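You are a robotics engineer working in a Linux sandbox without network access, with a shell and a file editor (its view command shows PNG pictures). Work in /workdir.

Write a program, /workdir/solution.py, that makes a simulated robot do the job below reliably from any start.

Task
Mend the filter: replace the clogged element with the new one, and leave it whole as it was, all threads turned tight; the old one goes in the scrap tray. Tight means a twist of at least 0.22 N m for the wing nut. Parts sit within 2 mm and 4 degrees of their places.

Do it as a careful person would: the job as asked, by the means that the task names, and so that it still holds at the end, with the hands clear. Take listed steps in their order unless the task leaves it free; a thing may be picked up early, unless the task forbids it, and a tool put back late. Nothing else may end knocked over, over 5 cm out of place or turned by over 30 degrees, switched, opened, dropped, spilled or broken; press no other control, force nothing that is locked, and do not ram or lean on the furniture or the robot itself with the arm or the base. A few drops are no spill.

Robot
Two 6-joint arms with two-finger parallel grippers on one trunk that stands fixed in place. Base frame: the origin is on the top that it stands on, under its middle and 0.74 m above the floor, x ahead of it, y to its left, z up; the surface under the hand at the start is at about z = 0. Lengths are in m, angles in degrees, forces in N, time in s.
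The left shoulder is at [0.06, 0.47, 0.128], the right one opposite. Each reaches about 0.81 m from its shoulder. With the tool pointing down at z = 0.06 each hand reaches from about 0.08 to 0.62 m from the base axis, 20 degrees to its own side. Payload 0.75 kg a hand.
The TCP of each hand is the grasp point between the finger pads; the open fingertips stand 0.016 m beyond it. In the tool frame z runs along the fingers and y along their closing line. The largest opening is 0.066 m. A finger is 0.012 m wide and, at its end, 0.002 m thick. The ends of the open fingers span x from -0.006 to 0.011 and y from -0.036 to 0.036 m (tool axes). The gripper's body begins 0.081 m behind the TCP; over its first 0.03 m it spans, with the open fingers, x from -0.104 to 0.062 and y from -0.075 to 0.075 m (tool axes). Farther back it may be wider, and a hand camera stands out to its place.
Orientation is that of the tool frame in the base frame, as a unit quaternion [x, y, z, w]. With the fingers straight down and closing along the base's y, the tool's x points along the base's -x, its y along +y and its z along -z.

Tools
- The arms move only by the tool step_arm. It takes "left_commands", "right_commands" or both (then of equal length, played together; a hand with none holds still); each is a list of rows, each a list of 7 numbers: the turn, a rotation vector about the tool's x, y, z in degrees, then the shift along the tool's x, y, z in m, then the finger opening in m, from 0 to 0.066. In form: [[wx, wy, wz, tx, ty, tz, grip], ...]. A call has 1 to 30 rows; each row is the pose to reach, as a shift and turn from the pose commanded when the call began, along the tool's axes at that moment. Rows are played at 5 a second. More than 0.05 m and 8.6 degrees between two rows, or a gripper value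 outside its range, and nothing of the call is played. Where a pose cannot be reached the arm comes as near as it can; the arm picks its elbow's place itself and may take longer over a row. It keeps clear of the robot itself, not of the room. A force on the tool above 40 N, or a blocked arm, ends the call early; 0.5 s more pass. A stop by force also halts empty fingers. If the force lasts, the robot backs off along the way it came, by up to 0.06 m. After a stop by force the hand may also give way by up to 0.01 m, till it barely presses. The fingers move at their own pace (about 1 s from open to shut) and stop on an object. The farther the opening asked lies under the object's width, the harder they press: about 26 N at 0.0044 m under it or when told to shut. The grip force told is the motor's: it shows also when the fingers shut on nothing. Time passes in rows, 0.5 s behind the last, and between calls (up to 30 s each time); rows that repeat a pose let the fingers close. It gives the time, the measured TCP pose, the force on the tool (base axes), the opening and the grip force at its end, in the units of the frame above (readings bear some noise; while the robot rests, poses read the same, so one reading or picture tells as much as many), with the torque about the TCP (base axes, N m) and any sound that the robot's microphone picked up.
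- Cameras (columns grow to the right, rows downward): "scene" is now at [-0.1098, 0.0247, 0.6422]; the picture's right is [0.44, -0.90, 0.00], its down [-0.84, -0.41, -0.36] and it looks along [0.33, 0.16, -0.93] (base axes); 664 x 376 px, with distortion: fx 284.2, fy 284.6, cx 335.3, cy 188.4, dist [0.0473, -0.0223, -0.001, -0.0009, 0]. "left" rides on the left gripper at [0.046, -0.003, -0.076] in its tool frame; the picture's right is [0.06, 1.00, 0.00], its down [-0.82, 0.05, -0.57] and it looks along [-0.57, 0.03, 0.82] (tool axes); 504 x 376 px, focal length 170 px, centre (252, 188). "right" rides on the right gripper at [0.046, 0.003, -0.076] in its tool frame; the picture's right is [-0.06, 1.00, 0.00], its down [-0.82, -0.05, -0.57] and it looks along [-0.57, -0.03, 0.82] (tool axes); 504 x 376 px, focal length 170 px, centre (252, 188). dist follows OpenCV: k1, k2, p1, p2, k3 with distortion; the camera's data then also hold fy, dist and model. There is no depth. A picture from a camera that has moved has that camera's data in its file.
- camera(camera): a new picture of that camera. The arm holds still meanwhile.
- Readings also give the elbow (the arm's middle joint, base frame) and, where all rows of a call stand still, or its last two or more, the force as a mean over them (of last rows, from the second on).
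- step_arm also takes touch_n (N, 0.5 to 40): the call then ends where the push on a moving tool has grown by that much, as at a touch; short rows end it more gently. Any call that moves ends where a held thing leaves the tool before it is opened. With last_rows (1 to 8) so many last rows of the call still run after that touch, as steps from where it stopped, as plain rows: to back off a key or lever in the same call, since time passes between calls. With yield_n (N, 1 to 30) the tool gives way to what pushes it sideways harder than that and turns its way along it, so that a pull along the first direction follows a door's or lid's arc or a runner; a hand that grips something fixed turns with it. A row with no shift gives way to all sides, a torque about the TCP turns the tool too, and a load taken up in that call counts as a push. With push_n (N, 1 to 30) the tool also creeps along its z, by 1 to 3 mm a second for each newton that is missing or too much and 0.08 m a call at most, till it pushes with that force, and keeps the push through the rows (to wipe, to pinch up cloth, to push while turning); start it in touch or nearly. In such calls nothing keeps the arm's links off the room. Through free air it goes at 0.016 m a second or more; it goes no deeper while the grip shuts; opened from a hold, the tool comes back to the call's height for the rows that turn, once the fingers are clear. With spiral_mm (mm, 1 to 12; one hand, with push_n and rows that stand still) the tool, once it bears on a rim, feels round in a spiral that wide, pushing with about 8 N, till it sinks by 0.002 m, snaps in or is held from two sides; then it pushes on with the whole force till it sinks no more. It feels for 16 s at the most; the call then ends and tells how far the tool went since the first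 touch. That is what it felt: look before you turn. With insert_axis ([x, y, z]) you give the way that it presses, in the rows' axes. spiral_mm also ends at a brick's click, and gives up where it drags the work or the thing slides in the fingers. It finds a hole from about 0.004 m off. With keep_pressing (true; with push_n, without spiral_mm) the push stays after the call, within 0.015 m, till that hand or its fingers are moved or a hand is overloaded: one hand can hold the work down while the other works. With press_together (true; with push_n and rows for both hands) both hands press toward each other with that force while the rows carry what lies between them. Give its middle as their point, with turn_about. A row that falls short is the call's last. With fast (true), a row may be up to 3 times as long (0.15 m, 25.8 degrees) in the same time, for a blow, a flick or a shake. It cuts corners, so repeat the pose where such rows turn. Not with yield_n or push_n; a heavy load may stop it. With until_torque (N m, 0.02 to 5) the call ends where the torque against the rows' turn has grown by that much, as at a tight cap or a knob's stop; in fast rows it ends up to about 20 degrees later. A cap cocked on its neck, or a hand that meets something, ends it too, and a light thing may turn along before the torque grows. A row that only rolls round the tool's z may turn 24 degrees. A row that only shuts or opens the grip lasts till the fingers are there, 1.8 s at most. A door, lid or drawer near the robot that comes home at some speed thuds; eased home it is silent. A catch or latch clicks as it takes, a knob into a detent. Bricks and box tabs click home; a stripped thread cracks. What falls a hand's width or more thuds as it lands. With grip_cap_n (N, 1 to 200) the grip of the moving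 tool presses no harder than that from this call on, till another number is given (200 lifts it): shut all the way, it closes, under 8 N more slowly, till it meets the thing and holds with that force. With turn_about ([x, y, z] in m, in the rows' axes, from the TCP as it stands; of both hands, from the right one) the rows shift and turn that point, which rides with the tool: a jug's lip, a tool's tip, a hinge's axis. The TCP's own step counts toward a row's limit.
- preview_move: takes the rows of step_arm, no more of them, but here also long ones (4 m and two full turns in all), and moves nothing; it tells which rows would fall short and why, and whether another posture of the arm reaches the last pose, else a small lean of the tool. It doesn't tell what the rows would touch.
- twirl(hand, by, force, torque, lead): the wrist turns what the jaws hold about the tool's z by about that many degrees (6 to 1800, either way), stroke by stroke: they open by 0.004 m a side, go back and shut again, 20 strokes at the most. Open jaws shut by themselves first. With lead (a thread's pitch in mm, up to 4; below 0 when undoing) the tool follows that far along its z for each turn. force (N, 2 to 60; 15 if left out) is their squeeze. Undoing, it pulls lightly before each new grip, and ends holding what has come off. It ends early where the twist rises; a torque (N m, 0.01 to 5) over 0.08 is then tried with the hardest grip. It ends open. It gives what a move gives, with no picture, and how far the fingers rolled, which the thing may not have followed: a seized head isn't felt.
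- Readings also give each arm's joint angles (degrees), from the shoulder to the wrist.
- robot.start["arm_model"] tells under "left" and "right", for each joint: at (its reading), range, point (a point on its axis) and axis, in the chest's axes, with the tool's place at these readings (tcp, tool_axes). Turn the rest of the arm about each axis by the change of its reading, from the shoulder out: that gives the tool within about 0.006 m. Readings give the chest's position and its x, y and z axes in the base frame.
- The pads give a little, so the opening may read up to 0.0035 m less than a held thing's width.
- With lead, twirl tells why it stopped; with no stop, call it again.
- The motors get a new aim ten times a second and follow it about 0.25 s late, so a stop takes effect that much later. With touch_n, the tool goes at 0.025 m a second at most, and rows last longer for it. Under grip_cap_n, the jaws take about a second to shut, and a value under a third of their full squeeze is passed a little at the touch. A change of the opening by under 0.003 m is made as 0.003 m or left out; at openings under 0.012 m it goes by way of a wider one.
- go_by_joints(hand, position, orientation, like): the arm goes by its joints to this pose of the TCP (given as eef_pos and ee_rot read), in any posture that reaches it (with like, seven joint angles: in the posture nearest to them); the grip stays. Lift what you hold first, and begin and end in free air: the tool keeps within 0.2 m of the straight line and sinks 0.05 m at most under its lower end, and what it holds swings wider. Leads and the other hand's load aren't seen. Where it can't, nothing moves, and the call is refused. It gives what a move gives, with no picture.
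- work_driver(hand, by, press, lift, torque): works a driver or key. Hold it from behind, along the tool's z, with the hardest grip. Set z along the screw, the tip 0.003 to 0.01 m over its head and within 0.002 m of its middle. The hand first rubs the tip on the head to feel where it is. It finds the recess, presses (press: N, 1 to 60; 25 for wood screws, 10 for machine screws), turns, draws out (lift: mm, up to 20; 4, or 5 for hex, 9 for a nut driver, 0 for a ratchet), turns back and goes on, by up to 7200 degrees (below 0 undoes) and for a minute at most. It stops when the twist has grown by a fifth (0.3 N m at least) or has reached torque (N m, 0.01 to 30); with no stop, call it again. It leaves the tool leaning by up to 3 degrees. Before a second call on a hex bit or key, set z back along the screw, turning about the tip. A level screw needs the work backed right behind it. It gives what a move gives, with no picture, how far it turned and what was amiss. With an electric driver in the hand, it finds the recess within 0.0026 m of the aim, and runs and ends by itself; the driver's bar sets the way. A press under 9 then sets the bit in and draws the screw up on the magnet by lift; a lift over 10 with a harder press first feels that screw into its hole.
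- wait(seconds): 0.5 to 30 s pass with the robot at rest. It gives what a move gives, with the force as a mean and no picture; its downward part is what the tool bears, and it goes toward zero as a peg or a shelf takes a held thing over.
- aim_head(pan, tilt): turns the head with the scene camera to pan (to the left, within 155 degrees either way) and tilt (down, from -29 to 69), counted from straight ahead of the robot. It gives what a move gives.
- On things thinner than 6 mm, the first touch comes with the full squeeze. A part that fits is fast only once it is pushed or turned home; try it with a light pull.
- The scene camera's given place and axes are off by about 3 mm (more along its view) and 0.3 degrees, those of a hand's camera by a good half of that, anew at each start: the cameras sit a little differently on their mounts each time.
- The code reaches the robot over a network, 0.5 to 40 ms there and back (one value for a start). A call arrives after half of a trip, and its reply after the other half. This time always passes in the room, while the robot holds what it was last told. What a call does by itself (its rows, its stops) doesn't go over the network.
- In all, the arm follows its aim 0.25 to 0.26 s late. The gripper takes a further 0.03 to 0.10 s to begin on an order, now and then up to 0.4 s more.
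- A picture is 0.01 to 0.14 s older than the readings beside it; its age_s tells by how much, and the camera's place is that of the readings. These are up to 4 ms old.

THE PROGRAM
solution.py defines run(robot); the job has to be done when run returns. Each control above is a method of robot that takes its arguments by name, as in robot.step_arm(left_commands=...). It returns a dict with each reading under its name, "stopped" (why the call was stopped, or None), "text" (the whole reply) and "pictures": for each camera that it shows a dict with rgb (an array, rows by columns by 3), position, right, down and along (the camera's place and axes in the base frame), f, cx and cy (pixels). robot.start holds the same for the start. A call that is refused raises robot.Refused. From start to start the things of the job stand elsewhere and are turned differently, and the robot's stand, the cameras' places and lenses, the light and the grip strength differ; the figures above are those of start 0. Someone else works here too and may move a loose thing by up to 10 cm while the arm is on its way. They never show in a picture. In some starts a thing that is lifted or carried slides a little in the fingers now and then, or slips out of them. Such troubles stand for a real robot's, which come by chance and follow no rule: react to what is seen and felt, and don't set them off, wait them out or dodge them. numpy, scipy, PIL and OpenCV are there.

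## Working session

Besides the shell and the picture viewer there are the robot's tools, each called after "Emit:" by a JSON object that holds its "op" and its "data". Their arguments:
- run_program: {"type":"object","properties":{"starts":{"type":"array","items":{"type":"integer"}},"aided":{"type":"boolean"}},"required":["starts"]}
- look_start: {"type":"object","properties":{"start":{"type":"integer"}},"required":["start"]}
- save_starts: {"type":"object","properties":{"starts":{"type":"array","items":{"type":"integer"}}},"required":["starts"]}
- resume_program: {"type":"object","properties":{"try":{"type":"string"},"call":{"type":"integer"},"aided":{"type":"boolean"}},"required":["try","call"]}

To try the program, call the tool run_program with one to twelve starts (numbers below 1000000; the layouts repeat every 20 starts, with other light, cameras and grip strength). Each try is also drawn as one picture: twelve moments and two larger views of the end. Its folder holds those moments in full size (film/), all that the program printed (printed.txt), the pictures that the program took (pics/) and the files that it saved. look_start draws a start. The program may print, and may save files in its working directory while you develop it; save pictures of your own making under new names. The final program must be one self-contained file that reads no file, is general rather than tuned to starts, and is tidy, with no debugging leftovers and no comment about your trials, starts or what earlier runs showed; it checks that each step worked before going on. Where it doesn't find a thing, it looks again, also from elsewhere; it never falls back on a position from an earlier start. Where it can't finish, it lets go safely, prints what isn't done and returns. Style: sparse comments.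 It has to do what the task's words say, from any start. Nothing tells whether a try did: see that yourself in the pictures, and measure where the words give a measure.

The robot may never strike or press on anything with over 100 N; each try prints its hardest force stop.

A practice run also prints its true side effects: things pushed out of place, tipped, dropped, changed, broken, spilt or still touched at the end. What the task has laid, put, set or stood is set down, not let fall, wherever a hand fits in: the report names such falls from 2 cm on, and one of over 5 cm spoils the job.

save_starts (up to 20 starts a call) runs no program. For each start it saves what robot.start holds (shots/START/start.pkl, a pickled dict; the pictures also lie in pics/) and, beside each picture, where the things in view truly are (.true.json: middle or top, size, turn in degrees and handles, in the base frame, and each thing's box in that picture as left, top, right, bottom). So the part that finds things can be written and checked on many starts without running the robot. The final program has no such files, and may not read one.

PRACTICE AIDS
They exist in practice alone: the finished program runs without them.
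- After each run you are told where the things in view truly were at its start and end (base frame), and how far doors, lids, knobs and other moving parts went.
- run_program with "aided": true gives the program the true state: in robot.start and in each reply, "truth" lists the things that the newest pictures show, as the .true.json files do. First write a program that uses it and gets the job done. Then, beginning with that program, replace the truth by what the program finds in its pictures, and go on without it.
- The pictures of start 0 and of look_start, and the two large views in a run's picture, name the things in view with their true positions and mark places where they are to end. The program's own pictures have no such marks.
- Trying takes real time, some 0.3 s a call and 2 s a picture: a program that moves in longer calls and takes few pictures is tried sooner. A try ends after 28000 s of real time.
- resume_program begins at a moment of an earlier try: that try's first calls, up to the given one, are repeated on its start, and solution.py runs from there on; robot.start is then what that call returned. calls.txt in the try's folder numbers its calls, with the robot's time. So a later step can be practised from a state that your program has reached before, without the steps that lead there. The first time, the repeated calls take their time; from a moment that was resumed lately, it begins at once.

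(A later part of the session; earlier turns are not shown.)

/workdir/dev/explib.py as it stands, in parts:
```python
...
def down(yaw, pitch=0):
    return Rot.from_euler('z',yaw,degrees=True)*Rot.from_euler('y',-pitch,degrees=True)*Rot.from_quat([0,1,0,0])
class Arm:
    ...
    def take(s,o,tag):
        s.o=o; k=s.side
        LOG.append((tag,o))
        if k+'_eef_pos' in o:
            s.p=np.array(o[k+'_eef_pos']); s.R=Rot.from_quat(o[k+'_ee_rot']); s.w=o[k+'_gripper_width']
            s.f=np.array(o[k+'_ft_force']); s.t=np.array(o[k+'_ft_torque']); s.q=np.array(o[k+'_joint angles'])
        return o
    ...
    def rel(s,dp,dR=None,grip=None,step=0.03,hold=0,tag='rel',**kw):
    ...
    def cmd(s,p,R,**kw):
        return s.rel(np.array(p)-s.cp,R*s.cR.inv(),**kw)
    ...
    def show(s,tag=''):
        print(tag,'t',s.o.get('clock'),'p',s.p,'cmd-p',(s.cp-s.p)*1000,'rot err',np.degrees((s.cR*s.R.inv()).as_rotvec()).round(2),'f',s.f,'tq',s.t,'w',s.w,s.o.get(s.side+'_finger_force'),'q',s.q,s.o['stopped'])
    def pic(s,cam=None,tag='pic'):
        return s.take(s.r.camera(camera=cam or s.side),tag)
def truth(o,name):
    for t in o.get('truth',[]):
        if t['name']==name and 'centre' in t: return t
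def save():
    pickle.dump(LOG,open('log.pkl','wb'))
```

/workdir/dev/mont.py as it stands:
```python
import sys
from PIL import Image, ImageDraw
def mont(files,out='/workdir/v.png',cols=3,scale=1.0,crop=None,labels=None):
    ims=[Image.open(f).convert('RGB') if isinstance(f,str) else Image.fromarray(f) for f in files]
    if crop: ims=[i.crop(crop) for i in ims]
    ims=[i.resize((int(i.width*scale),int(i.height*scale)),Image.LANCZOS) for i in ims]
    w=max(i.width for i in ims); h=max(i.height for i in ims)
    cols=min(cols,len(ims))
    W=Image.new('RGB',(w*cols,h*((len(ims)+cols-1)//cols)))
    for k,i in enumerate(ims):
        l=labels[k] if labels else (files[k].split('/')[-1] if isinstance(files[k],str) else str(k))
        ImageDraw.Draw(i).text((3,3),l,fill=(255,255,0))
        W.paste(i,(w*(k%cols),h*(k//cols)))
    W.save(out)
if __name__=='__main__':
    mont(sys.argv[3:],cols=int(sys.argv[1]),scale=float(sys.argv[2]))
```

View /workdir/v.png

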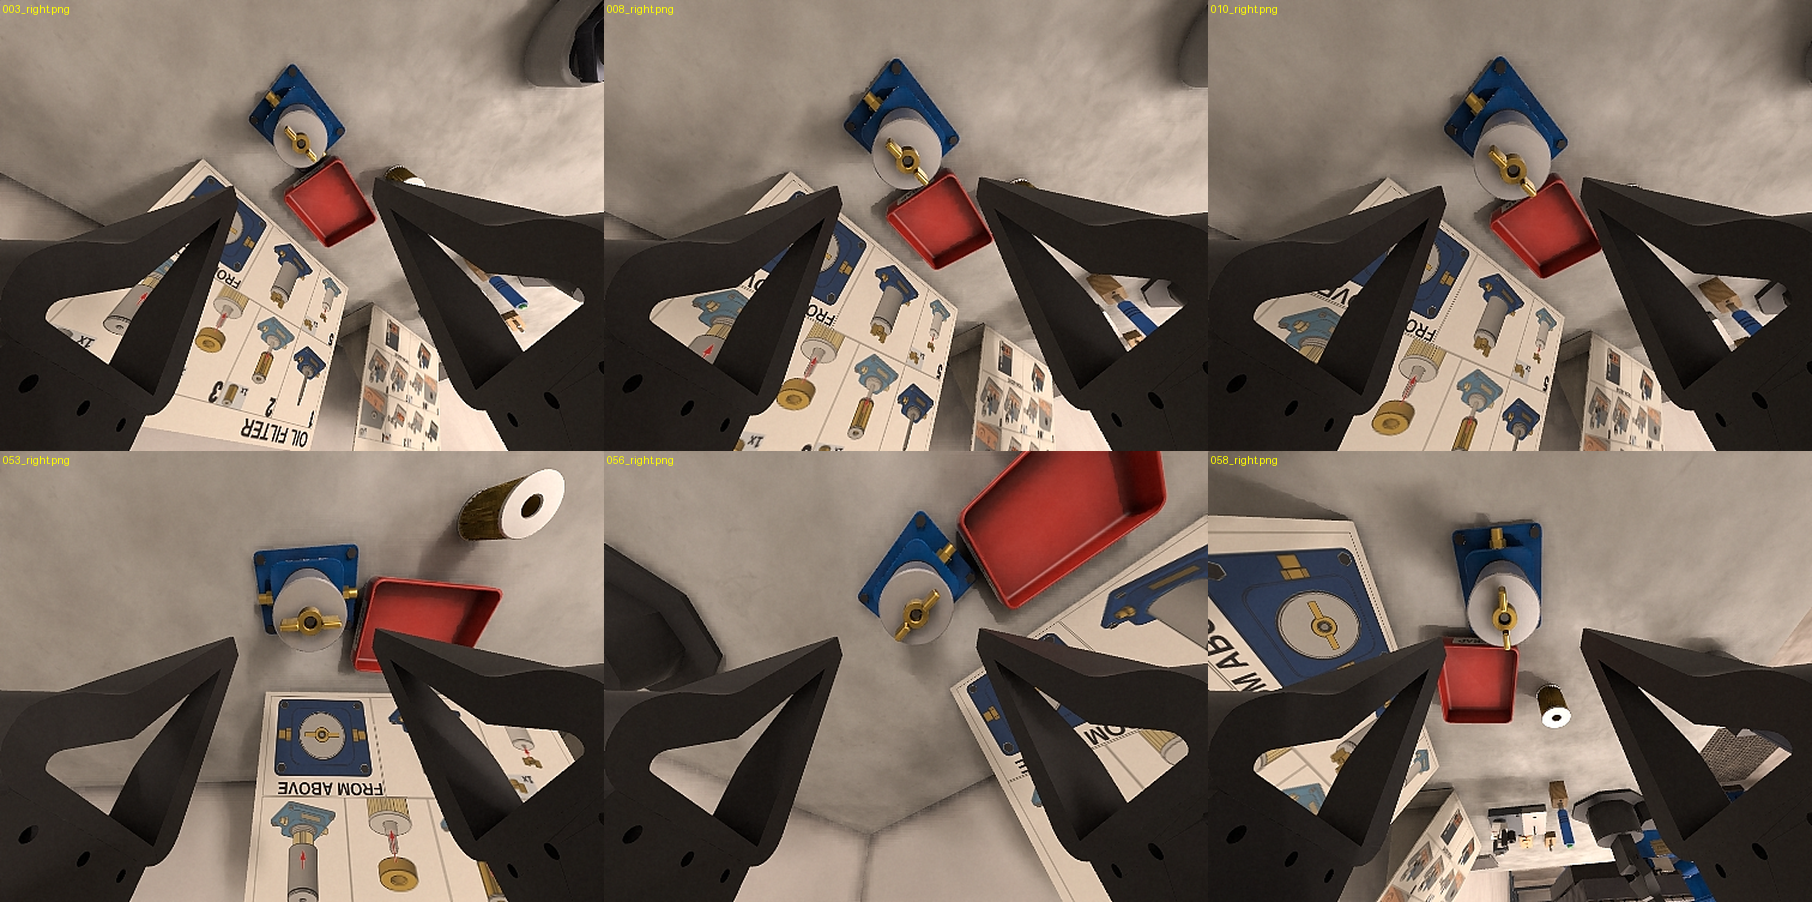

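View /workdir/v.png

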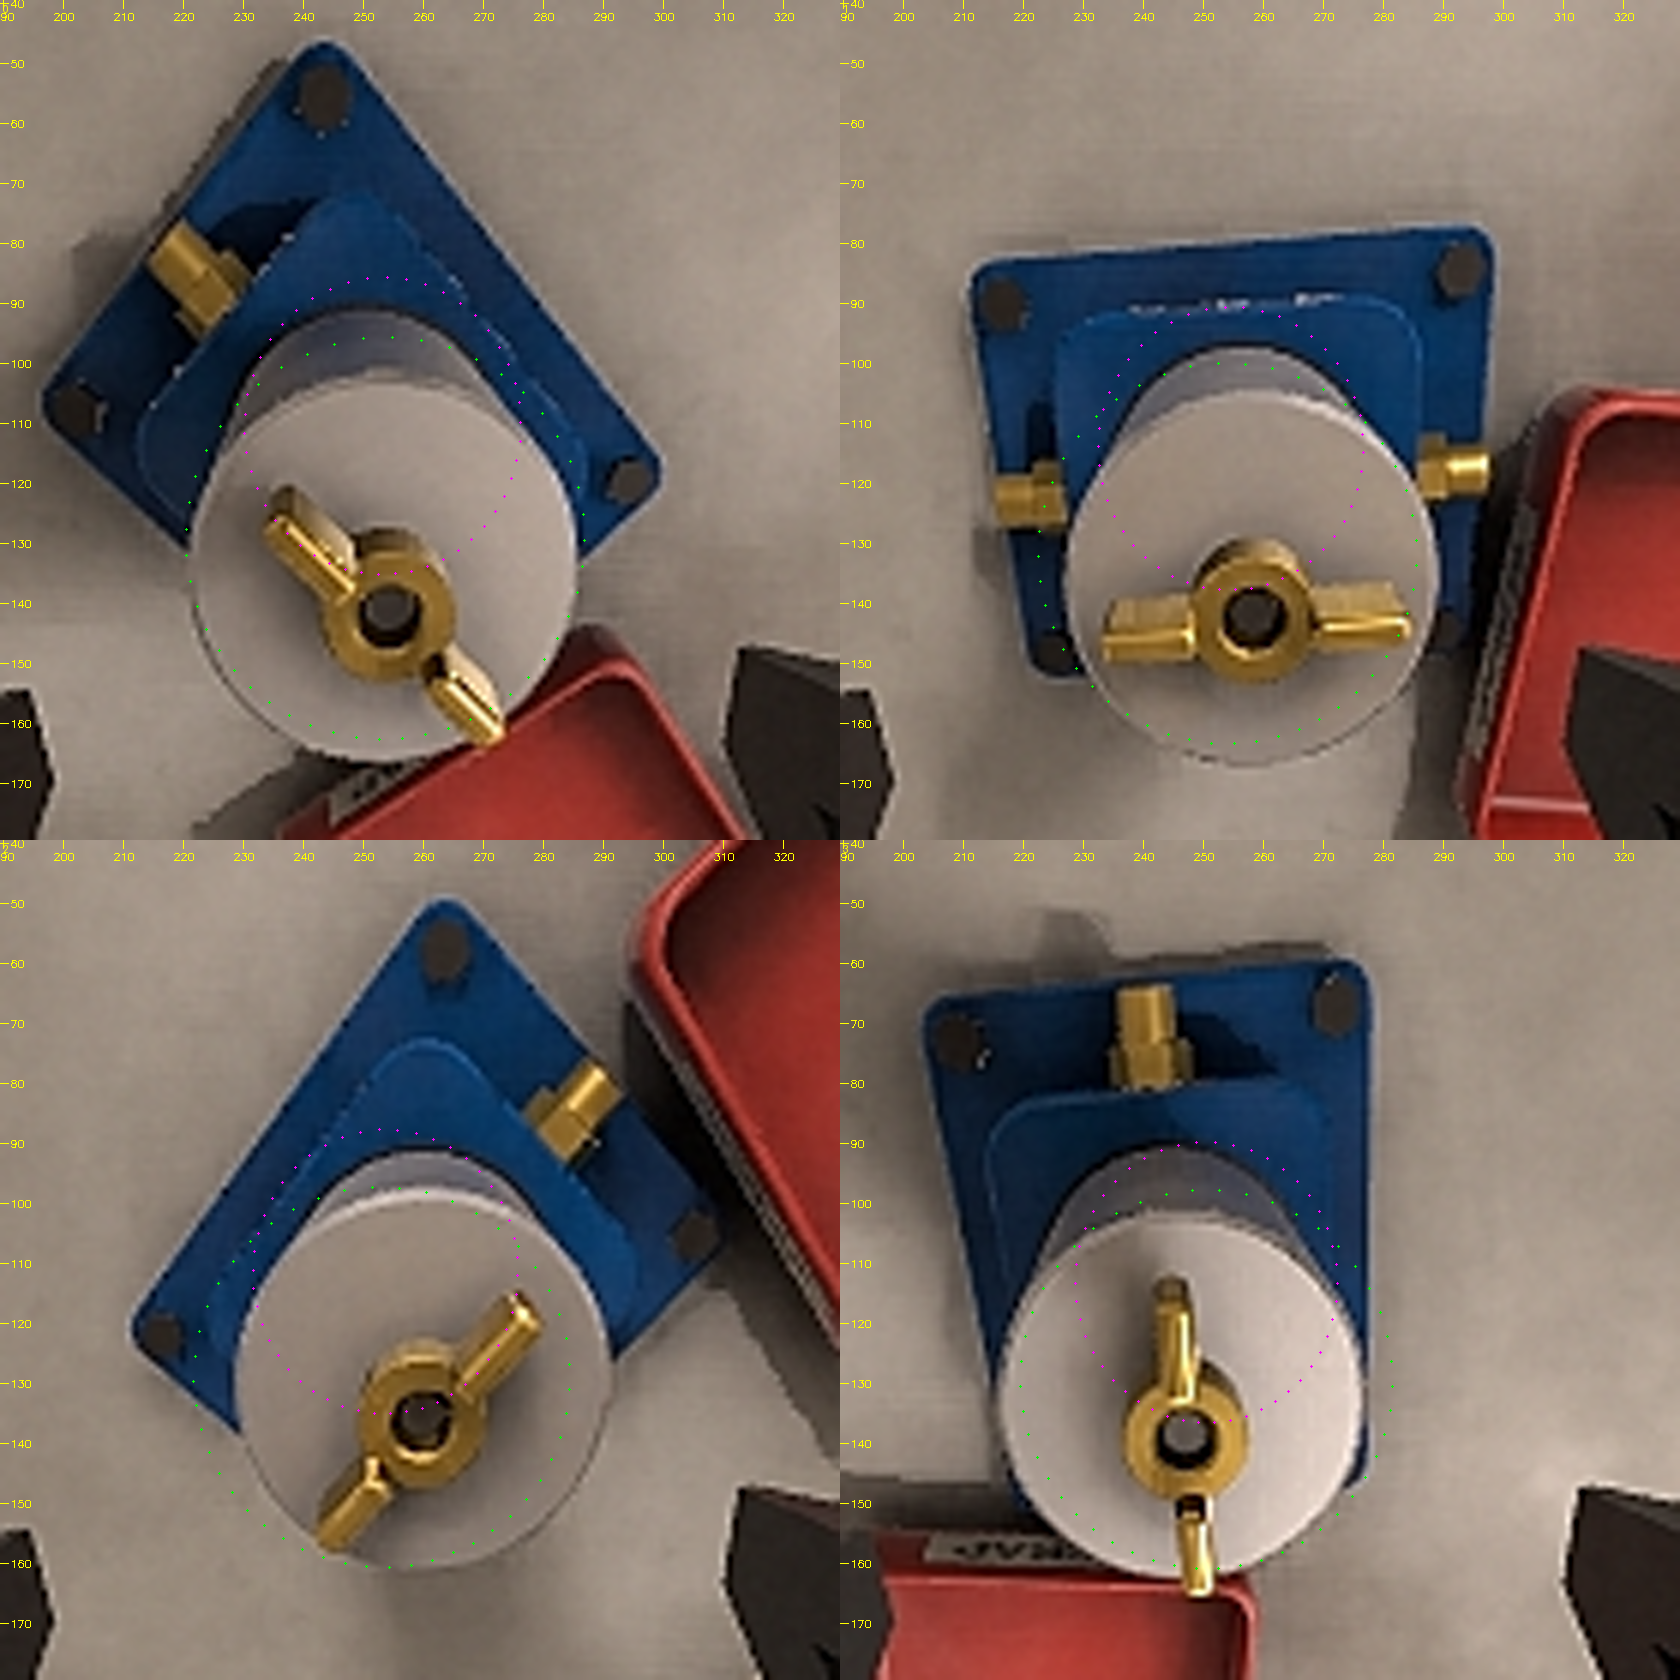

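```bash
cd /workdir; cat > dev/e2.py <<'EOF'
def run(robot):
    try: main(robot)
    finally: save()
def tr(A,*names):
    o=A.pic()
    for t in o['truth']:
        if any(n in t['name'] for n in names): print('   T',{k:v for k,v in t.items() if k!='box'})
def short(o):
    print('\n'.join(l for l in o['text'].split('\n') if not l.startswith(('left_','chest','head','right_e','right_ft','right_j','right_g','right_f','clock'))))
def main(robot):
    A=Arm(robot,'right')
    c=np.array(truth(robot.start,'wing nut')['centre']); print(c)
    R=down(90)
    A.cmd([c[0],c[1],0.2],R,hold=2); A.show('a'); A.pic()
    A.cmd([c[0]+.003,c[1]+.002,0.15],R,grip=.04,hold=2); A.show('a'); A.pic()
    A.cmd([c[0]+.003,c[1]+.002,0.127],R,hold=2); A.show('a'); A.pic()
    A.rel(np.zeros(3),grip=0.0); A.show('shut'); tr(A,'wing')
    for i in range(3):
        o=A.take(robot.twirl(hand='right',by=-180,lead=-1.25),'twirl'); short(o); A.show('tw'); tr(A,'wing')
    o=A.take(robot.twirl(hand='right',by=-1800,lead=-1.25),'twirl'); short(o); A.show('tw'); tr(A,'wing')
EOF
cat dev/explib.py dev/e2.py > solution.py
```

```text
(no output)
```

Emit:
{"op": "run_program", "data": {"starts": [4], "aided": true}}

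```text
start 4: the program ran to its end; ended at 150 s after 16 calls; force stops 0; side effects: filter cover is still touched; filter nut is still touched; picture: runs/003_start4/film.png
truly, at the start (base frame, m): new element middle [0.249, 0.005, 0.028], turned 33.0 degrees; filter cover middle [0.31, -0.17, 0.067], turned -90.0 degrees; wing nut middle [0.31, -0.17, 0.116], turned -90.0 degrees; scrap tray top [0.359, -0.039, 0.004], turned -8.0 degrees; swing arm middle [0.373, 0.397, 0.08], turned to 80.0 degrees (shut 0.0, open 80.0); probe slide middle [0.359, 0.382, 0.079], slid to 0.0 (shut 0.0, open 0.042); gauging probe middle [0.22, 0.32, 0.066], turned -90.0 degrees; probe leaflet middle [0.569, 0.49, 0.133], turned -90.0 degrees; copper test workpiece middle [0.31, 0.68, 0.008], turned -90.0 degrees; scrap tray middle [0.359, -0.039, 0.015], turned -8.0 degrees; filter leaflet middle [0.56, -0.039, 0.133], turned -95.0 degrees
truly, at the end (base frame, m): new element middle [0.249, 0.005, 0.028], turned 33.0 degrees; filter cover middle [0.31, -0.169, 0.067], turned -37.0 degrees; wing nut middle [0.31, -0.17, 0.116], turned -77.0 degrees; scrap tray top [0.359, -0.039, 0.004], turned -8.0 degrees; scrap tray middle [0.359, -0.039, 0.015], turned -8.0 degrees; swing arm middle [0.373, 0.397, 0.08], turned to 80.0 degrees (shut 0.0, open 80.0); probe slide middle [0.359, 0.382, 0.079], slid to 0.0 (shut 0.0, open 0.042); filter leaflet middle [0.56, -0.039, 0.133], turned -95.0 degrees; gauging probe middle [0.22, 0.32, 0.066], turned -90.0 degrees; probe leaflet middle [0.569, 0.49, 0.133], turned -90.0 degrees; copper test workpiece middle [0.31, 0.68, 0.008], turned -90.0 degrees
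truly, parts that move: swing arm turns from 0 (shut) to 80 (open) degrees: 80 at the start, 80 to 80 on the way, 80 at the end; probe slide slides from 0 (shut) to 42 (open) mm: 0 at the start, 0 to 0 on the way, 0 at the end
669  0.1303] cmd-p [ 2.2 -1.1 -3.3] rot err [  0.25   0.08 -58.79] f [ 0.  -0.9  0.2] tq [ 0.09  0.03 -0.02] w 0.027 0.0 q [ 50.5   9.    0.   97.4  -0.2  73.6 -98.3] None
   T {'name': 'wing nut', 'centre': [0.31, -0.17, 0.116], 'size': [0.042, 0.018, 0.02], 'yaw': 1.0, 'tilt': 0, 'foot_top_z': [0.106, 0.126]}
   T {'name': 'swing arm', 'centre': [0.373, 0.397, 0.08], 'handles': [[0.357, 0.318, 0.104]], 'moves': 'turns', 'axis': [0.0, 0.0, 1.0], 'pivot': [0.38, 0.451, 0.0], 'now': 80.0, 'shut_open': [0.0, 80.0]}
right_mean force: [1.79, 2.72, 1.05]
fingers rolled: -180.0
strokes: 3
tw t 86.6 p [ 0.3108 -0.1661  0.1295] cmd-p [ 2.2 -1.9 -2.5] rot err [ -0.63  -0.63 -87.36] f [2.4 3.2 1.7] tq [-0.08  0.   -0.05] w 0.0279 0.0 q [  50.1    9.4    0.    97.     0.6   74.  -127.3] None
   T {'name': 'wing nut', 'centre': [0.31, -0.17, 0.116], 'size': [0.042, 0.018, 0.02], 'yaw': 22.0, 'tilt': 0, 'foot_top_z': [0.106, 0.126]}
   T {'name': 'swing arm', 'centre': [0.373, 0.397, 0.08], 'handles': [[0.357, 0.318, 0.104]], 'moves': 'turns', 'axis': [0.0, 0.0, 1.0], 'pivot': [0.38, 0.451, 0.0], 'now': 80.0, 'shut_open': [0.0, 80.0]}
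right_mean force: [2.93, 0.54, 2.76]
fingers rolled: -60.0
strokes: 1
stopped: the grip shut on nothing
tw t 147.9 p [ 0.3224 -0.1668  0.12  ] cmd-p [-9.4 -1.2  7. ] rot err [ -0.33  -0.16 -31.33] f [3.5 0.2 2.7] tq [ 0.1  -0.23  0.09] w 0.0363 12.8 q [ 49.   11.    0.   96.8   0.3  72.3 -72.4] the grip shut on nothing
   T {'name': 'wing nut', 'centre': [0.31, -0.17, 0.116], 'size': [0.042, 0.018, 0.02], 'yaw': -77.0, 'tilt': 0, 'foot_top_z': [0.106, 0.126]}
   T {'name': 'swing arm', 'centre': [0.373, 0.397, 0.08], 'handles': [[0.357, 0.318, 0.104]], 'moves': 'turns', 'axis': [0.0, 0.0, 1.0], 'pivot': [0.38, 0.451, 0.0], 'now': 80.0, 'shut_open': [0.0, 80.0]}
right_mean force: [3.05, 0.47, 2.53]
fingers rolled: 0.0
strokes: 0
stopped: the jaws are shut, and hold nothing
tw t 150.0 p [ 0.3224 -0.1668  0.12  ] cmd-p [-9.4 -1.2  7. ] rot err [ -0.33  -0.16 -31.33] f [2.7 0.3 1.9] tq [ 0.1  -0.21  0.06] w 0.0363 12.2 q [ 49.   11.    0.   96.8   0.3  72.3 -72.4] the jaws are shut, and hold nothing
   T {'name': 'wing nut', 'centre': [0.31, -0.17, 0.116], 'size': [0.042, 0.018, 0.02], 'yaw': -77.0, 'tilt': 0, 'foot_top_z': [0.106, 0.126]}
   T {'name': 'swing arm', 'centre': [0.373, 0.397, 0.08], 'handles': [[0.357, 0.318, 0.104]], 'moves': 'turns', 'axis': [0.0, 0.0, 1.0], 'pivot': [0.38, 0.451, 0.0], 'now': 80.0, 'shut_open': [0.0, 80.0]}
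```

```bash
cd /workdir/runs/003_start4; grep -v swing printed.txt | head -12; cat calls.txt | tr '\n' ';'; cd pics; ../../../py - <<'EOF'
from mont import mont
import glob
mont(sorted(glob.glob('*_right.png'))[1:],cols=4,scale=2.2,crop=(150,50,350,250))
EOF
```

```text
[ 0.31  -0.17   0.116]
a t 3.6 p [ 0.312  -0.1711  0.2041] cmd-p [-2.   1.1 -4.1] rot err [-0.32  0.65  0.81] f [1.2 0.4 2.9] tq [-0.12  0.01 -0.09] w 0.066 0.1 q [ 50.    5.8   0.   87.4  -0.3  86.2 -39.3] None
a t 4.9 p [ 0.3138 -0.1674  0.154 ] cmd-p [-0.8 -0.6 -4. ] rot err [-0.16  0.32  0.16] f [-0.9  0.7  3.1] tq [-0.09 -0.05 -0.09] w 0.04 0.1 q [ 50.1   7.9   0.   94.2  -0.2  77.5 -39.7] None
a t 6.1 p [ 0.3137 -0.168   0.1309] cmd-p [-0.7  0.  -3.9] rot err [-0.16  0.32  0.16] f [-0.2  1.4  3.5] tq [-0.13  0.01 -0.03] w 0.04 0.0 q [ 50.1   9.    0.   97.3  -0.2  73.5 -39.7] None
shut t 7.2 p [ 0.3116 -0.1666  0.13  ] cmd-p [ 1.4 -1.4 -3. ] rot err [-0.16  0.   -0.  ] f [-0.1  1.   5.7] tq [-0.09  0.04  0.02] w 0.0164 33.3 q [ 50.3   9.1   0.   97.4   0.1  73.5 -39.7] None
   T {'name': 'wing nut', 'centre': [0.31, -0.17, 0.116], 'size': [0.042, 0.018, 0.02], 'yaw': -90.0, 'tilt': 0, 'foot_top_z': [0.106, 0.126]}
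right_mean force: [0.46, 0.06, 0.3]
fingers rolled: -179.0
strokes: 5
tw t 56.7 p [ 0.3108 -0.1669  0.1303] cmd-p [ 2.2 -1.1 -3.3] rot err [  0.25   0.08 -58.79] f [ 0.  -0.9  0.2] tq [ 0.09  0.03 -0.02] w 0.027 0.0 q [ 50.5   9.    0.   97.4  -0.2  73.6 -98.3] None
   T {'name': 'wing nut', 'centre': [0.31, -0.17, 0.116], 'size': [0.042, 0.018, 0.02], 'yaw': 1.0, 'tilt': 0, 'foot_top_z': [0.106, 0.126]}
right_mean force: [1.79, 2.72, 1.05]
1 3.6 s step_arm;2 3.6 s camera;3 4.9 s step_arm;4 4.9 s camera;5 6.1 s step_arm;6 6.1 s camera;7 7.2 s step_arm;8 7.2 s camera;9 56.7 s twirl;10 56.7 s camera;11 86.6 s twirl;12 86.6 s camera;13 147.9 s twirl;14 147.9 s camera;15 150.0 s twirl;16 150.0 s camera;
```

View /workdir/v.png

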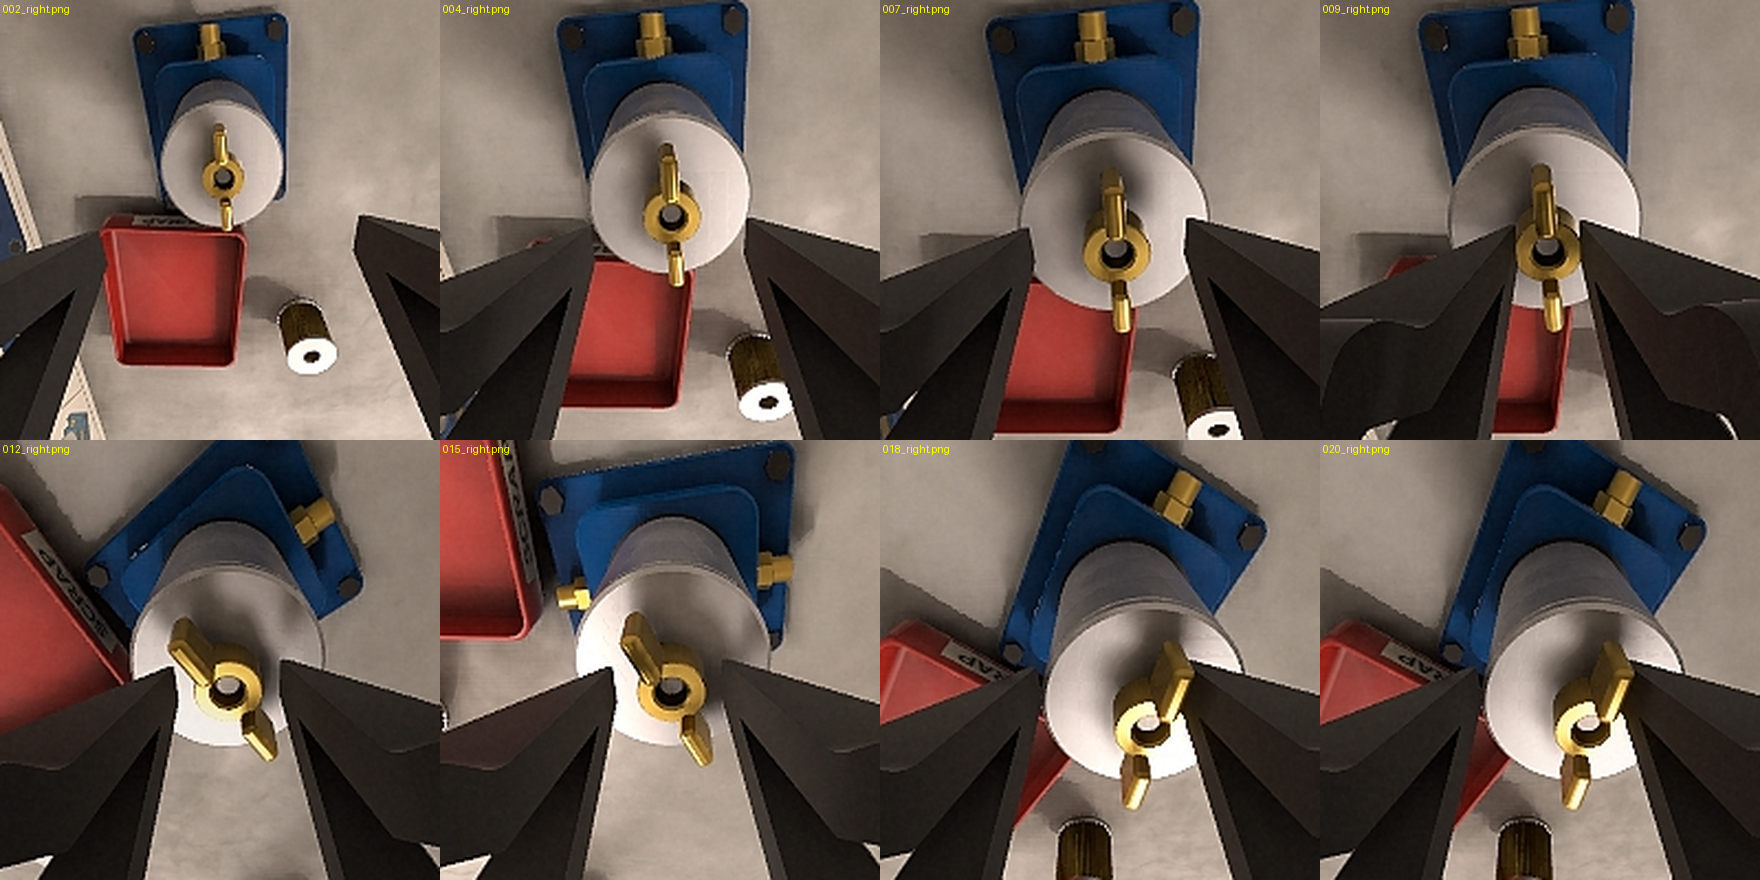

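```bash
cd /workdir; cat >> dev/explib.py <<'EOF'
def tr(A,*names,cam=None):
    o=A.pic(cam)
    for t in o.get('truth',[]):
        if any(n in t['name'] for n in names) and 'size' in t: print('   T',t['name'],t.get('centre'),t['size'],t['yaw'],t.get('tilt'),t.get('foot_top_z'))
def short(o):
    s='; '.join(l for l in o['text'].split('\n') if not l.startswith(('left_','chest','head','right_e','right_ft','right_j','right j','right_g','right_f','clock')))
    if s: print('   #',s)
def roll(A,deg,dz=0,grip=None,step=20,**kw):
    if grip is not None: A.grip=grip
    n=int(np.ceil(abs(deg)/step))
    rows=[[0,0,deg*i/n,0,0,-dz*i/n,A.grip] for i in range(1,n+1)]
    A.cp=A.cp+A.cR.apply([0,0,-dz]); A.cR=A.cR*Rot.from_euler('z',deg,degrees=True)
    o=A.rows(rows,'roll',**kw); short(o); return o
def show(s,tag=''):
    print(tag,'t',s.o.get('clock'),'p',(s.p*1000).round(1),'c-p',((s.cp-s.p)*1000).round(1),'re',np.degrees((s.cR*s.R.inv()).as_rotvec()).round(1),'f',s.f,'tz',s.t[2],'w',s.w,s.o.get(s.side+'_finger_force'),'q6',s.q[6],s.o['stopped'] or '')
Arm.show=show
def run(robot):
    try: main(robot)
    finally: save()
EOF
cat > dev/e2.py <<'EOF'
def main(robot):
    A=Arm(robot,'right')
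    c=np.array(truth(robot.start,'wing nut')['centre']); print(c)
    R=down(90)
    A.cmd([c[0],c[1],0.2],R,hold=2); A.show('a')
    A.cmd([c[0]+.001,c[1]+.003,0.15],R,grip=.056,hold=2); A.show('a')
    A.cmd([c[0]+.001,c[1]+.003,0.125],R,hold=2); A.show('a')
    roll(A,180)
    for i in range(14):
        A.rel(np.zeros(3),grip=0.0); A.show('shut'); z0=A.p[2]
        roll(A,-180,dz=.012); A.show('turned'); tr(A,'wing')
        if A.p[2]>z0+.004: break
        A.rel([0,0,-.011]); A.show('down')
        A.rel(np.zeros(3),grip=0.056)
        roll(A,180)
    A.rel([0,0,.03]); A.show('up'); tr(A,'wing','cover')
EOF
cat dev/explib.py dev/e2.py > solution.py
```

```text
(no output)
```

Emit:
{"op": "run_program", "data": {"starts": [4], "aided": true}}

```text
start 4: the program ran to its end; ended at 93 s after 69 calls; force stops 0; side effects: filter nut is still touched; picture: runs/004_start4/film.png
truly, at the start (base frame, m): new element middle [0.249, 0.005, 0.028], turned 33.0 degrees; filter cover middle [0.31, -0.17, 0.067], turned -90.0 degrees; wing nut middle [0.31, -0.17, 0.116], turned -90.0 degrees; scrap tray top [0.359, -0.039, 0.004], turned -8.0 degrees; swing arm middle [0.373, 0.397, 0.08], turned to 80.0 degrees (shut 0.0, open 80.0); probe slide middle [0.359, 0.382, 0.079], slid to 0.0 (shut 0.0, open 0.042); gauging probe middle [0.22, 0.32, 0.066], turned -90.0 degrees; probe leaflet middle [0.569, 0.49, 0.133], turned -90.0 degrees; copper test workpiece middle [0.31, 0.68, 0.008], turned -90.0 degrees; scrap tray middle [0.359, -0.039, 0.015], turned -8.0 degrees; filter leaflet middle [0.56, -0.039, 0.133], turned -95.0 degrees
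truly, at the end (base frame, m): new element middle [0.249, 0.005, 0.028], turned 33.0 degrees; filter cover middle [0.31, -0.17, 0.067], turned -90.0 degrees; wing nut middle [0.308, -0.171, 0.156], turned 76.0 degrees; scrap tray top [0.359, -0.039, 0.004], turned -8.0 degrees; scrap tray middle [0.359, -0.039, 0.015], turned -8.0 degrees; swing arm middle [0.373, 0.397, 0.08], turned to 80.0 degrees (shut 0.0, open 80.0); probe slide middle [0.359, 0.382, 0.079], slid to 0.0 (shut 0.0, open 0.042); filter leaflet middle [0.56, -0.039, 0.133], turned -95.0 degrees; gauging probe middle [0.22, 0.32, 0.066], turned -90.0 degrees; probe leaflet middle [0.569, 0.49, 0.133], turned -90.0 degrees; copper test workpiece middle [0.31, 0.68, 0.008], turned -90.0 degrees
truly, parts that move: swing arm turns from 0 (shut) to 80 (open) degrees: 80 at the start, 80 to 80 on the way, 80 at the end; probe slide slides from 0 (shut) to 42 (open) mm: 0 at the start, 0 to 0 on the way, 0 at the end
t 57.5 p [ 311.5 -166.5  129.5] c-p [-0.5 -0.5  1.5] re [ 0.4 -0.1 -0. ] f [ 0.7 -0.2  0.3] tz 0.1 w 0.0167 33.0 q6 140.4 
turned t 59.9 p [ 311.4 -167.6  130.5] c-p [-0.4  0.6 12.5] re [ 0.9 -0.2  1. ] f [  0.1   0.9 -15.7] tz -0.08 w 0.0167 32.8 q6 -38.5 
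   T wing nut [0.31, -0.17, 0.12] [0.042, 0.018, 0.02] 77.0 0 [0.11, 0.13]
down t 60.6 p [ 311.5 -167.7  130.5] c-p [-0.5  0.7  1.5] re [ 0.9 -0.2  0.6] f [3.7 4.3 3.2] tz -0.15 w 0.0167 33.1 q6 -38.8 
shut t 65.6 p [ 311.5 -166.3  129.9] c-p [-0.5 -0.7  2.1] re [ 0.4 -0.1 -0.1] f [0.8 1.8 0.8] tz -0.08 w 0.0167 33.2 q6 140.4 
turned t 67.9 p [ 311.2 -168.   131. ] c-p [-0.2  1.  13. ] re [ 1.  -0.2  0.8] f [ -0.6  -0.2 -19.1] tz -0.09 w 0.0167 32.8 q6 -38.6 
   T wing nut [0.31, -0.17, 0.121] [0.042, 0.018, 0.02] -103.0 0 [0.111, 0.131]
down t 68.7 p [ 311.3 -168.1  130.9] c-p [-0.3  1.1  2.1] re [ 0.9 -0.1  0.5] f [4.2 4.  3.4] tz -0.11 w 0.0167 33.2 q6 -39.0 
shut t 73.6 p [ 311.5 -166.   130.5] c-p [-0.5 -1.   2.5] re [ 0.3 -0.  -0.2] f [ 0.   0.1 -0.5] tz -0.03 w 0.0167 33.0 q6 140.3 
turned t 76.0 p [ 311.3 -168.3  131.6] c-p [-0.3  1.3 13.4] re [ 1.  -0.2  0.6] f [ -1.   -2.3 -15.9] tz -0.09 w 0.0167 32.9 q6 -38.8 
   T wing nut [0.31, -0.17, 0.122] [0.042, 0.018, 0.02] 76.0 0 [0.112, 0.132]
down t 76.7 p [ 311.4 -168.4  131.5] c-p [-0.4  1.4  2.5] re [ 1.  -0.2  0.4] f [4.  4.4 3.5] tz -0.11 w 0.0167 33.2 q6 -39.0 
shut t 81.5 p [ 311.4 -166.7  131.3] c-p [-0.4 -0.3  2.7] re [ 0.4 -0.2 -0.1] f [ 0.4  1.8 -0.3] tz 0.13 w 0.0167 33.6 q6 140.2 
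turned t 83.8 p [ 311.4 -167.3  132.6] c-p [-0.4  0.3 13.4] re [ 0.8 -0.3  0.7] f [  0.9   1.5 -15.9] tz -0.09 w 0.0167 32.8 q6 -38.8 
   T wing nut [0.31, -0.17, 0.122] [0.042, 0.018, 0.02] -104.0 0 [0.112, 0.132]
down t 84.6 p [ 311.5 -167.4  132.6] c-p [-0.5  0.4  2.4] re [ 0.7 -0.2  0.3] f [4.1 5.2 2.2] tz -0.09 w 0.0167 32.3 q6 -39.1 
shut t 89.5 p [ 311.6 -166.6  132.4] c-p [-0.6 -0.4  2.6] re [ 0.4 -0.2 -0. ] f [ 0.7 -0.2  0.5] tz 0.09 w 0.0167 32.6 q6 140.4 
turned t 91.8 p [ 309.6 -168.9  138.7] c-p [1.4 1.9 8.3] re [ 1.1 -0.7  0.6] f [-0.3 -0.2 -4.6] tz -0.06 w 0.0167 33.3 q6 -39.0 
   T wing nut [0.308, -0.172, 0.128] [0.042, 0.018, 0.02] 76.0 1 [0.118, 0.139]
up t 92.6 p [ 310.2 -168.3  166.8] c-p [ 0.8  1.3 10.2] re [ 1.1 -0.8  0.2] f [-0.7 -1.2 -5.4] tz -0.08 w 0.0167 33.3 q6 -39.4 
   T filter cover [0.31, -0.17, 0.067] [0.056, 0.056, 0.078] -90.0 0 [0.028, 0.106]
   T wing nut [0.308, -0.171, 0.156] [0.042, 0.018, 0.02] 76.0 1 [0.146, 0.167]
```

```bash
cd /workdir; cat $(ls -d runs/* | tail -1)/printed.txt
```

```text
[ 0.31  -0.17   0.116]
a t 3.6 p [ 312.1 -171.6  203.4] c-p [-2.1  1.6 -3.4] re [-0.3  0.6  0.4] f [1.2 0.5 3. ] tz -0.09 w 0.066 0.1 q6 -39.7 
a t 4.9 p [ 313.2 -167.8  153.9] c-p [-2.2  0.8 -3.9] re [-0.1  0.7 -0. ] f [2.  1.2 3.5] tz 0.08 w 0.0561 0.1 q6 -39.6 
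a t 6.0 p [ 312.7 -167.5  129.1] c-p [-1.7  0.5 -4.1] re [-0.1  0.7 -0. ] f [1.7 0.7 1.9] tz 0.08 w 0.0561 0.0 q6 -39.5 
shut t 9.8 p [ 311.4 -167.3  126.7] c-p [-0.4  0.3 -1.7] re [ 0.1  0.2 -0.2] f [-1.5 -2.5  0.3] tz 0.1 w 0.0164 32.1 q6 140.3 
turned t 12.1 p [ 311.3 -167.2  127.8] c-p [-0.3  0.2  9.2] re [ 0.6 -0.2  0.8] f [ -1.6  -0.7 -15.1] tz -0.13 w 0.0164 33.4 q6 -38.8 
   T wing nut [0.31, -0.17, 0.117] [0.042, 0.018, 0.02] 88.0 0 [0.107, 0.127]
down t 12.9 p [ 311.4 -167.2  127.7] c-p [-0.4  0.2 -1.7] re [ 0.6 -0.2  0.5] f [2.2 4.4 6.3] tz -0.15 w 0.0164 33.0 q6 -39.1 
shut t 17.6 p [ 311.4 -166.9  124.9] c-p [-0.4 -0.1  1.1] re [ 0.5  0.  -0.2] f [-0.3  0.6  0. ] tz 0.02 w 0.0167 32.6 q6 140.2 
turned t 20.0 p [ 311.2 -168.1  126.8] c-p [-0.2  1.1 11.2] re [ 0.7 -0.2  1. ] f [  0.2   0.  -14. ] tz -0.11 w 0.0167 33.0 q6 -38.6 
   T wing nut [0.31, -0.17, 0.117] [0.042, 0.018, 0.02] -99.0 0 [0.107, 0.127]
down t 20.7 p [ 311.3 -168.1  126.7] c-p [-0.3  1.1  0.3] re [ 0.6 -0.   0.5] f [2.9 3.9 4.7] tz -0.14 w 0.0164 33.3 q6 -39.0 
shut t 25.7 p [ 311.3 -166.8  126. ] c-p [-0.3 -0.2  1. ] re [ 0.4  0.2 -0.1] f [1.8 1.7 3. ] tz 0.02 w 0.0167 33.0 q6 140.5 
turned t 28.0 p [ 311.4 -167.7  127.6] c-p [-0.4  0.7 11.4] re [ 0.6 -0.   0.2] f [ -1.1  -0.3 -19. ] tz -0.06 w 0.0167 33.0 q6 -39.2 
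   T wing nut [0.31, -0.17, 0.118] [0.042, 0.018, 0.02] 79.0 0 [0.108, 0.128]
down t 28.8 p [ 311.5 -167.7  127.5] c-p [-0.5  0.7  0.5] re [ 0.6 -0.  -0. ] f [2.1 2.9 4. ] tz -0.06 w 0.0167 33.3 q6 -39.4 
shut t 33.6 p [ 311.4 -166.3  126.8] c-p [-0.4 -0.7  1.2] re [ 0.4  0.1 -0.2] f [1.5 1.3 0.1] tz 0.04 w 0.0167 32.9 q6 140.5 
turned t 35.9 p [ 311.4 -167.9  128.2] c-p [-0.4  0.9 11.8] re [ 0.9 -0.2  0.6] f [ -1.4  -1.2 -19.3] tz -0.12 w 0.0167 32.6 q6 -38.9 
   T wing nut [0.31, -0.17, 0.119] [0.042, 0.018, 0.02] -102.0 0 [0.109, 0.129]
down t 36.6 p [ 311.6 -167.9  128.1] c-p [-0.6  0.9  0.9] re [ 0.9 -0.2  0.2] f [2.4 2.6 2.5] tz -0.14 w 0.0167 32.7 q6 -39.3 
shut t 41.6 p [ 311.2 -166.5  127.3] c-p [-0.2 -0.5  1.7] re [ 0.5 -0.2 -0. ] f [ 0.1  0.5 -0.3] tz 0.05 w 0.0167 32.8 q6 140.5 
turned t 43.9 p [ 311.4 -167.6  128.7] c-p [-0.4  0.6 12.3] re [ 0.8 -0.2  0.6] f [  0.1   0.2 -16.4] tz -0.11 w 0.0167 32.7 q6 -38.8 
   T wing nut [0.31, -0.17, 0.119] [0.042, 0.018, 0.02] 78.0 0 [0.109, 0.129]
down t 44.7 p [ 311.5 -167.6  128.6] c-p [-0.5  0.6  1.4] re [ 0.8 -0.2  0.4] f [3.3 4.9 3.2] tz -0.1 w 0.0167 32.9 q6 -39.1 
shut t 49.5 p [ 311.4 -165.9  128.2] c-p [-0.4 -1.1  1.8] re [ 0.2 -0.1 -0.1] f [3.4 3.8 0.4] tz 0.02 w 0.0167 32.8 q6 140.4 
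turned t 51.8 p [ 311.2 -168.   129.6] c-p [-0.2  1.  12.4] re [ 0.9 -0.2  0.6] f [ -1.3  -1.3 -18.4] tz -0.09 w 0.0167 32.9 q6 -38.9 
   T wing nut [0.31, -0.17, 0.12] [0.042, 0.018, 0.02] -103.0 0 [0.11, 0.13]
down t 52.5 p [ 311.3 -168.   129.5] c-p [-0.3  1.   1.5] re [ 0.9 -0.1  0.2] f [2.8 3.5 4.5] tz -0.12 w 0.0167 32.7 q6 -39.3 
shut t 57.5 p [ 311.5 -166.5  129.5] c-p [-0.5 -0.5  1.5] re [ 0.4 -0.1 -0. ] f [ 0.7 -0.2  0.3] tz 0.1 w 0.0167 33.0 q6 140.4 
turned t 59.9 p [ 311.4 -167.6  130.5] c-p [-0.4  0.6 12.5] re [ 0.9 -0.2  1. ] f [  0.1   0.9 -15.7] tz -0.08 w 0.0167 32.8 q6 -38.5 
   T wing nut [0.31, -0.17, 0.12] [0.042, 0.018, 0.02] 77.0 0 [0.11, 0.13]
down t 60.6 p [ 311.5 -167.7  130.5] c-p [-0.5  0.7  1.5] re [ 0.9 -0.2  0.6] f [3.7 4.3 3.2] tz -0.15 w 0.0167 33.1 q6 -38.8 
shut t 65.6 p [ 311.5 -166.3  129.9] c-p [-0.5 -0.7  2.1] re [ 0.4 -0.1 -0.1] f [0.8 1.8 0.8] tz -0.08 w 0.0167 33.2 q6 140.4 
turned t 67.9 p [ 311.2 -168.   131. ] c-p [-0.2  1.  13. ] re [ 1.  -0.2  0.8] f [ -0.6  -0.2 -19.1] tz -0.09 w 0.0167 32.8 q6 -38.6 
   T wing nut [0.31, -0.17, 0.121] [0.042, 0.018, 0.02] -103.0 0 [0.111, 0.131]
down t 68.7 p [ 311.3 -168.1  130.9] c-p [-0.3  1.1  2.1] re [ 0.9 -0.1  0.5] f [4.2 4.  3.4] tz -0.11 w 0.0167 33.2 q6 -39.0 
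shut t 73.6 p [ 311.5 -166.   130.5] c-p [-0.5 -1.   2.5] re [ 0.3 -0.  -0.2] f [ 0.   0.1 -0.5] tz -0.03 w 0.0167 33.0 q6 140.3 
turned t 76.0 p [ 311.3 -168.3  131.6] c-p [-0.3  1.3 13.4] re [ 1.  -0.2  0.6] f [ -1.   -2.3 -15.9] tz -0.09 w 0.0167 32.9 q6 -38.8 
   T wing nut [0.31, -0.17, 0.122] [0.042, 0.018, 0.02] 76.0 0 [0.112, 0.132]
down t 76.7 p [ 311.4 -168.4  131.5] c-p [-0.4  1.4  2.5] re [ 1.  -0.2  0.4] f [4.  4.4 3.5] tz -0.11 w 0.0167 33.2 q6 -39.0 
shut t 81.5 p [ 311.4 -166.7  131.3] c-p [-0.4 -0.3  2.7] re [ 0.4 -0.2 -0.1] f [ 0.4  1.8 -0.3] tz 0.13 w 0.0167 33.6 q6 140.2 
turned t 83.8 p [ 311.4 -167.3  132.6] c-p [-0.4  0.3 13.4] re [ 0.8 -0.3  0.7] f [  0.9   1.5 -15.9] tz -0.09 w 0.0167 32.8 q6 -38.8 
   T wing nut [0.31, -0.17, 0.122] [0.042, 0.018, 0.02] -104.0 0 [0.112, 0.132]
down t 84.6 p [ 311.5 -167.4  132.6] c-p [-0.5  0.4  2.4] re [ 0.7 -0.2  0.3] f [4.1 5.2 2.2] tz -0.09 w 0.0167 32.3 q6 -39.1 
shut t 89.5 p [ 311.6 -166.6  132.4] c-p [-0.6 -0.4  2.6] re [ 0.4 -0.2 -0. ] f [ 0.7 -0.2  0.5] tz 0.09 w 0.0167 32.6 q6 140.4 
turned t 91.8 p [ 309.6 -168.9  138.7] c-p [1.4 1.9 8.3] re [ 1.1 -0.7  0.6] f [-0.3 -0.2 -4.6] tz -0.06 w 0.0167 33.3 q6 -39.0 
   T wing nut [0.308, -0.172, 0.128] [0.042, 0.018, 0.02] 76.0 1 [0.118, 0.139]
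up t 92.6 p [ 310.2 -168.3  166.8] c-p [ 0.8  1.3 10.2] re [ 1.1 -0.8  0.2] f [-0.7 -1.2 -5.4] tz -0.08 w 0.0167 33.3 q6 -39.4 
   T filter cover [0.31, -0.17, 0.067] [0.056, 0.056, 0.078] -90.0 0 [0.028, 0.106]
   T wing nut [0.308, -0.171, 0.156] [0.042, 0.018, 0.02] 76.0 1 [0.146, 0.167]
```

```bash
cd /workdir; cat >> dev/explib.py <<'EOF'
import builtins
def print(*a,**k):
    with open('out.txt','a') as f: builtins.print(*a,file=f,**k)
EOF
cat > dev/e3.py <<'EOF'
def main(robot):
    A=Arm(robot,'right'); A.grip=0
    A.cp=A.p+np.array([.8,1.3,10.2])*1e-3; A.cR=down(90)
    c=np.array([.31,-.17]); R=down(90)
    A.cmd([.31,-.17,.2],R); A.pic()
    A.cmd([.30,-.31,.2],R)
    A.cmd([.30,-.31,.045],R,hold=2); A.show('low'); tr(A,'wing')
    o=A.cmd([.30,-.31,.005],R,touch_n=4,step=.004); short(o); A.show('touch'); tr(A,'wing')
    A.rel(np.zeros(3),grip=.04); A.show('open'); tr(A,'wing')
    A.cp=A.p.copy()
    A.cmd([.30,-.31,.17],R,grip=.066); tr(A,'wing')
    A.cmd([c[0]+.001,c[1]+.003,0.17],R,hold=2); A.show('above'); A.pic()
    A.cmd([c[0]+.001,c[1]+.003,0.13],R,hold=2); A.show('above'); A.pic()
    A.cmd([c[0]+.001,c[1]+.003,0.095],R,hold=2); A.show('around'); A.pic()
    A.rel(np.zeros(3),grip=0); A.show('shut'); tr(A,'cover')
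    for i in range(4):
        A.rel([0,0,.028],step=.01); A.show('up'); tr(A,'cover','elem','coll','spac')
    A.cmd([.22,-.29,.21],R); tr(A,'')
    A.cmd([.22,-.29,.095],R,hold=2); A.show('low'); tr(A,'cover')
    o=A.cmd([.22,-.29,.05],R,touch_n=4,step=.004); short(o); A.show('touch'); tr(A,'cover')
    A.rel(np.zeros(3),grip=.066); A.show('open'); tr(A,'cover')
    A.cp=A.p.copy()
    A.cmd([.22,-.29,.17],R,grip=.066); tr(A,'cover')
    A.cmd([c[0]+.001,c[1]+.003,0.17],R,hold=2); A.show('above'); tr(A,'')
    A.cmd([c[0]+.001,c[1]+.003,0.135],R,hold=2); A.show('above'); A.pic()
    A.cmd([c[0]-.04,c[1]-.06,0.12],down(60,40),hold=2); A.show('side'); A.pic()
    A.cmd([c[0]+.001,c[1]+.003,0.17],R,hold=2); A.pic('scene')
EOF
cat dev/explib.py dev/e3.py > solution.py
cat > last <<'EOF'
#!/bin/bash
ls -d /workdir/runs/* | tail -${1:-1} | head -1
EOF
chmod +x last
```

```text
(no output)
```

Emit:
{"op": "resume_program", "data": {"try": "004_start4", "call": 69, "aided": true}}

```text
start 4: the program ran to its end; ended at 130 s after 45 calls; force stops 0; side effects: none; picture: runs/005_start4/film.png
truly, at the start (base frame, m): new element middle [0.249, 0.005, 0.028], turned 33.0 degrees; filter cover middle [0.31, -0.17, 0.067], turned -90.0 degrees; wing nut middle [0.31, -0.17, 0.116], turned -90.0 degrees; scrap tray top [0.359, -0.039, 0.004], turned -8.0 degrees; swing arm middle [0.373, 0.397, 0.08], turned to 80.0 degrees (shut 0.0, open 80.0); probe slide middle [0.359, 0.382, 0.079], slid to 0.0 (shut 0.0, open 0.042); gauging probe middle [0.22, 0.32, 0.066], turned -90.0 degrees; probe leaflet middle [0.569, 0.49, 0.133], turned -90.0 degrees; copper test workpiece middle [0.31, 0.68, 0.008], turned -90.0 degrees; scrap tray middle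 [0.359, -0.039, 0.015], turned -8.0 degrees; filter leaflet middle [0.56, -0.039, 0.133], turned -95.0 degrees
truly, at the end (base frame, m): new element middle [0.249, 0.005, 0.028], turned 33.0 degrees; element collar middle [0.31, -0.17, 0.095], turned -90.0 degrees; filter cover middle [0.219, -0.289, 0.039], turned -90.0 degrees; wing nut middle [0.302, -0.31, 0.01], turned 75.0 degrees; clogged element middle [0.31, -0.17, 0.062], turned -90.0 degrees; scrap tray top [0.359, -0.039, 0.004], turned -8.0 degrees; scrap tray middle [0.359, -0.039, 0.015], turned -8.0 degrees; swing arm middle [0.373, 0.397, 0.08], turned to 80.0 degrees (shut 0.0, open 80.0); probe slide middle [0.359, 0.382, 0.079], slid to 0.0 (shut 0.0, open 0.042); filter leaflet middle [0.56, -0.039, 0.133], turned -95.0 degrees; gauging probe middle [0.22, 0.32, 0.066], turned -90.0 degrees; probe leaflet middle [0.569, 0.49, 0.133], turned -90.0 degrees; copper test workpiece middle [0.31, 0.68, 0.008], turned -90.0 degrees
truly, parts that move: swing arm turns from 0 (shut) to 80 (open) degrees: 80 at the start, 80 to 80 on the way, 80 at the end; probe slide slides from 0 (shut) to 42 (open) mm: 0 at the start, 0 to 0 on the way, 0 at the end
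```

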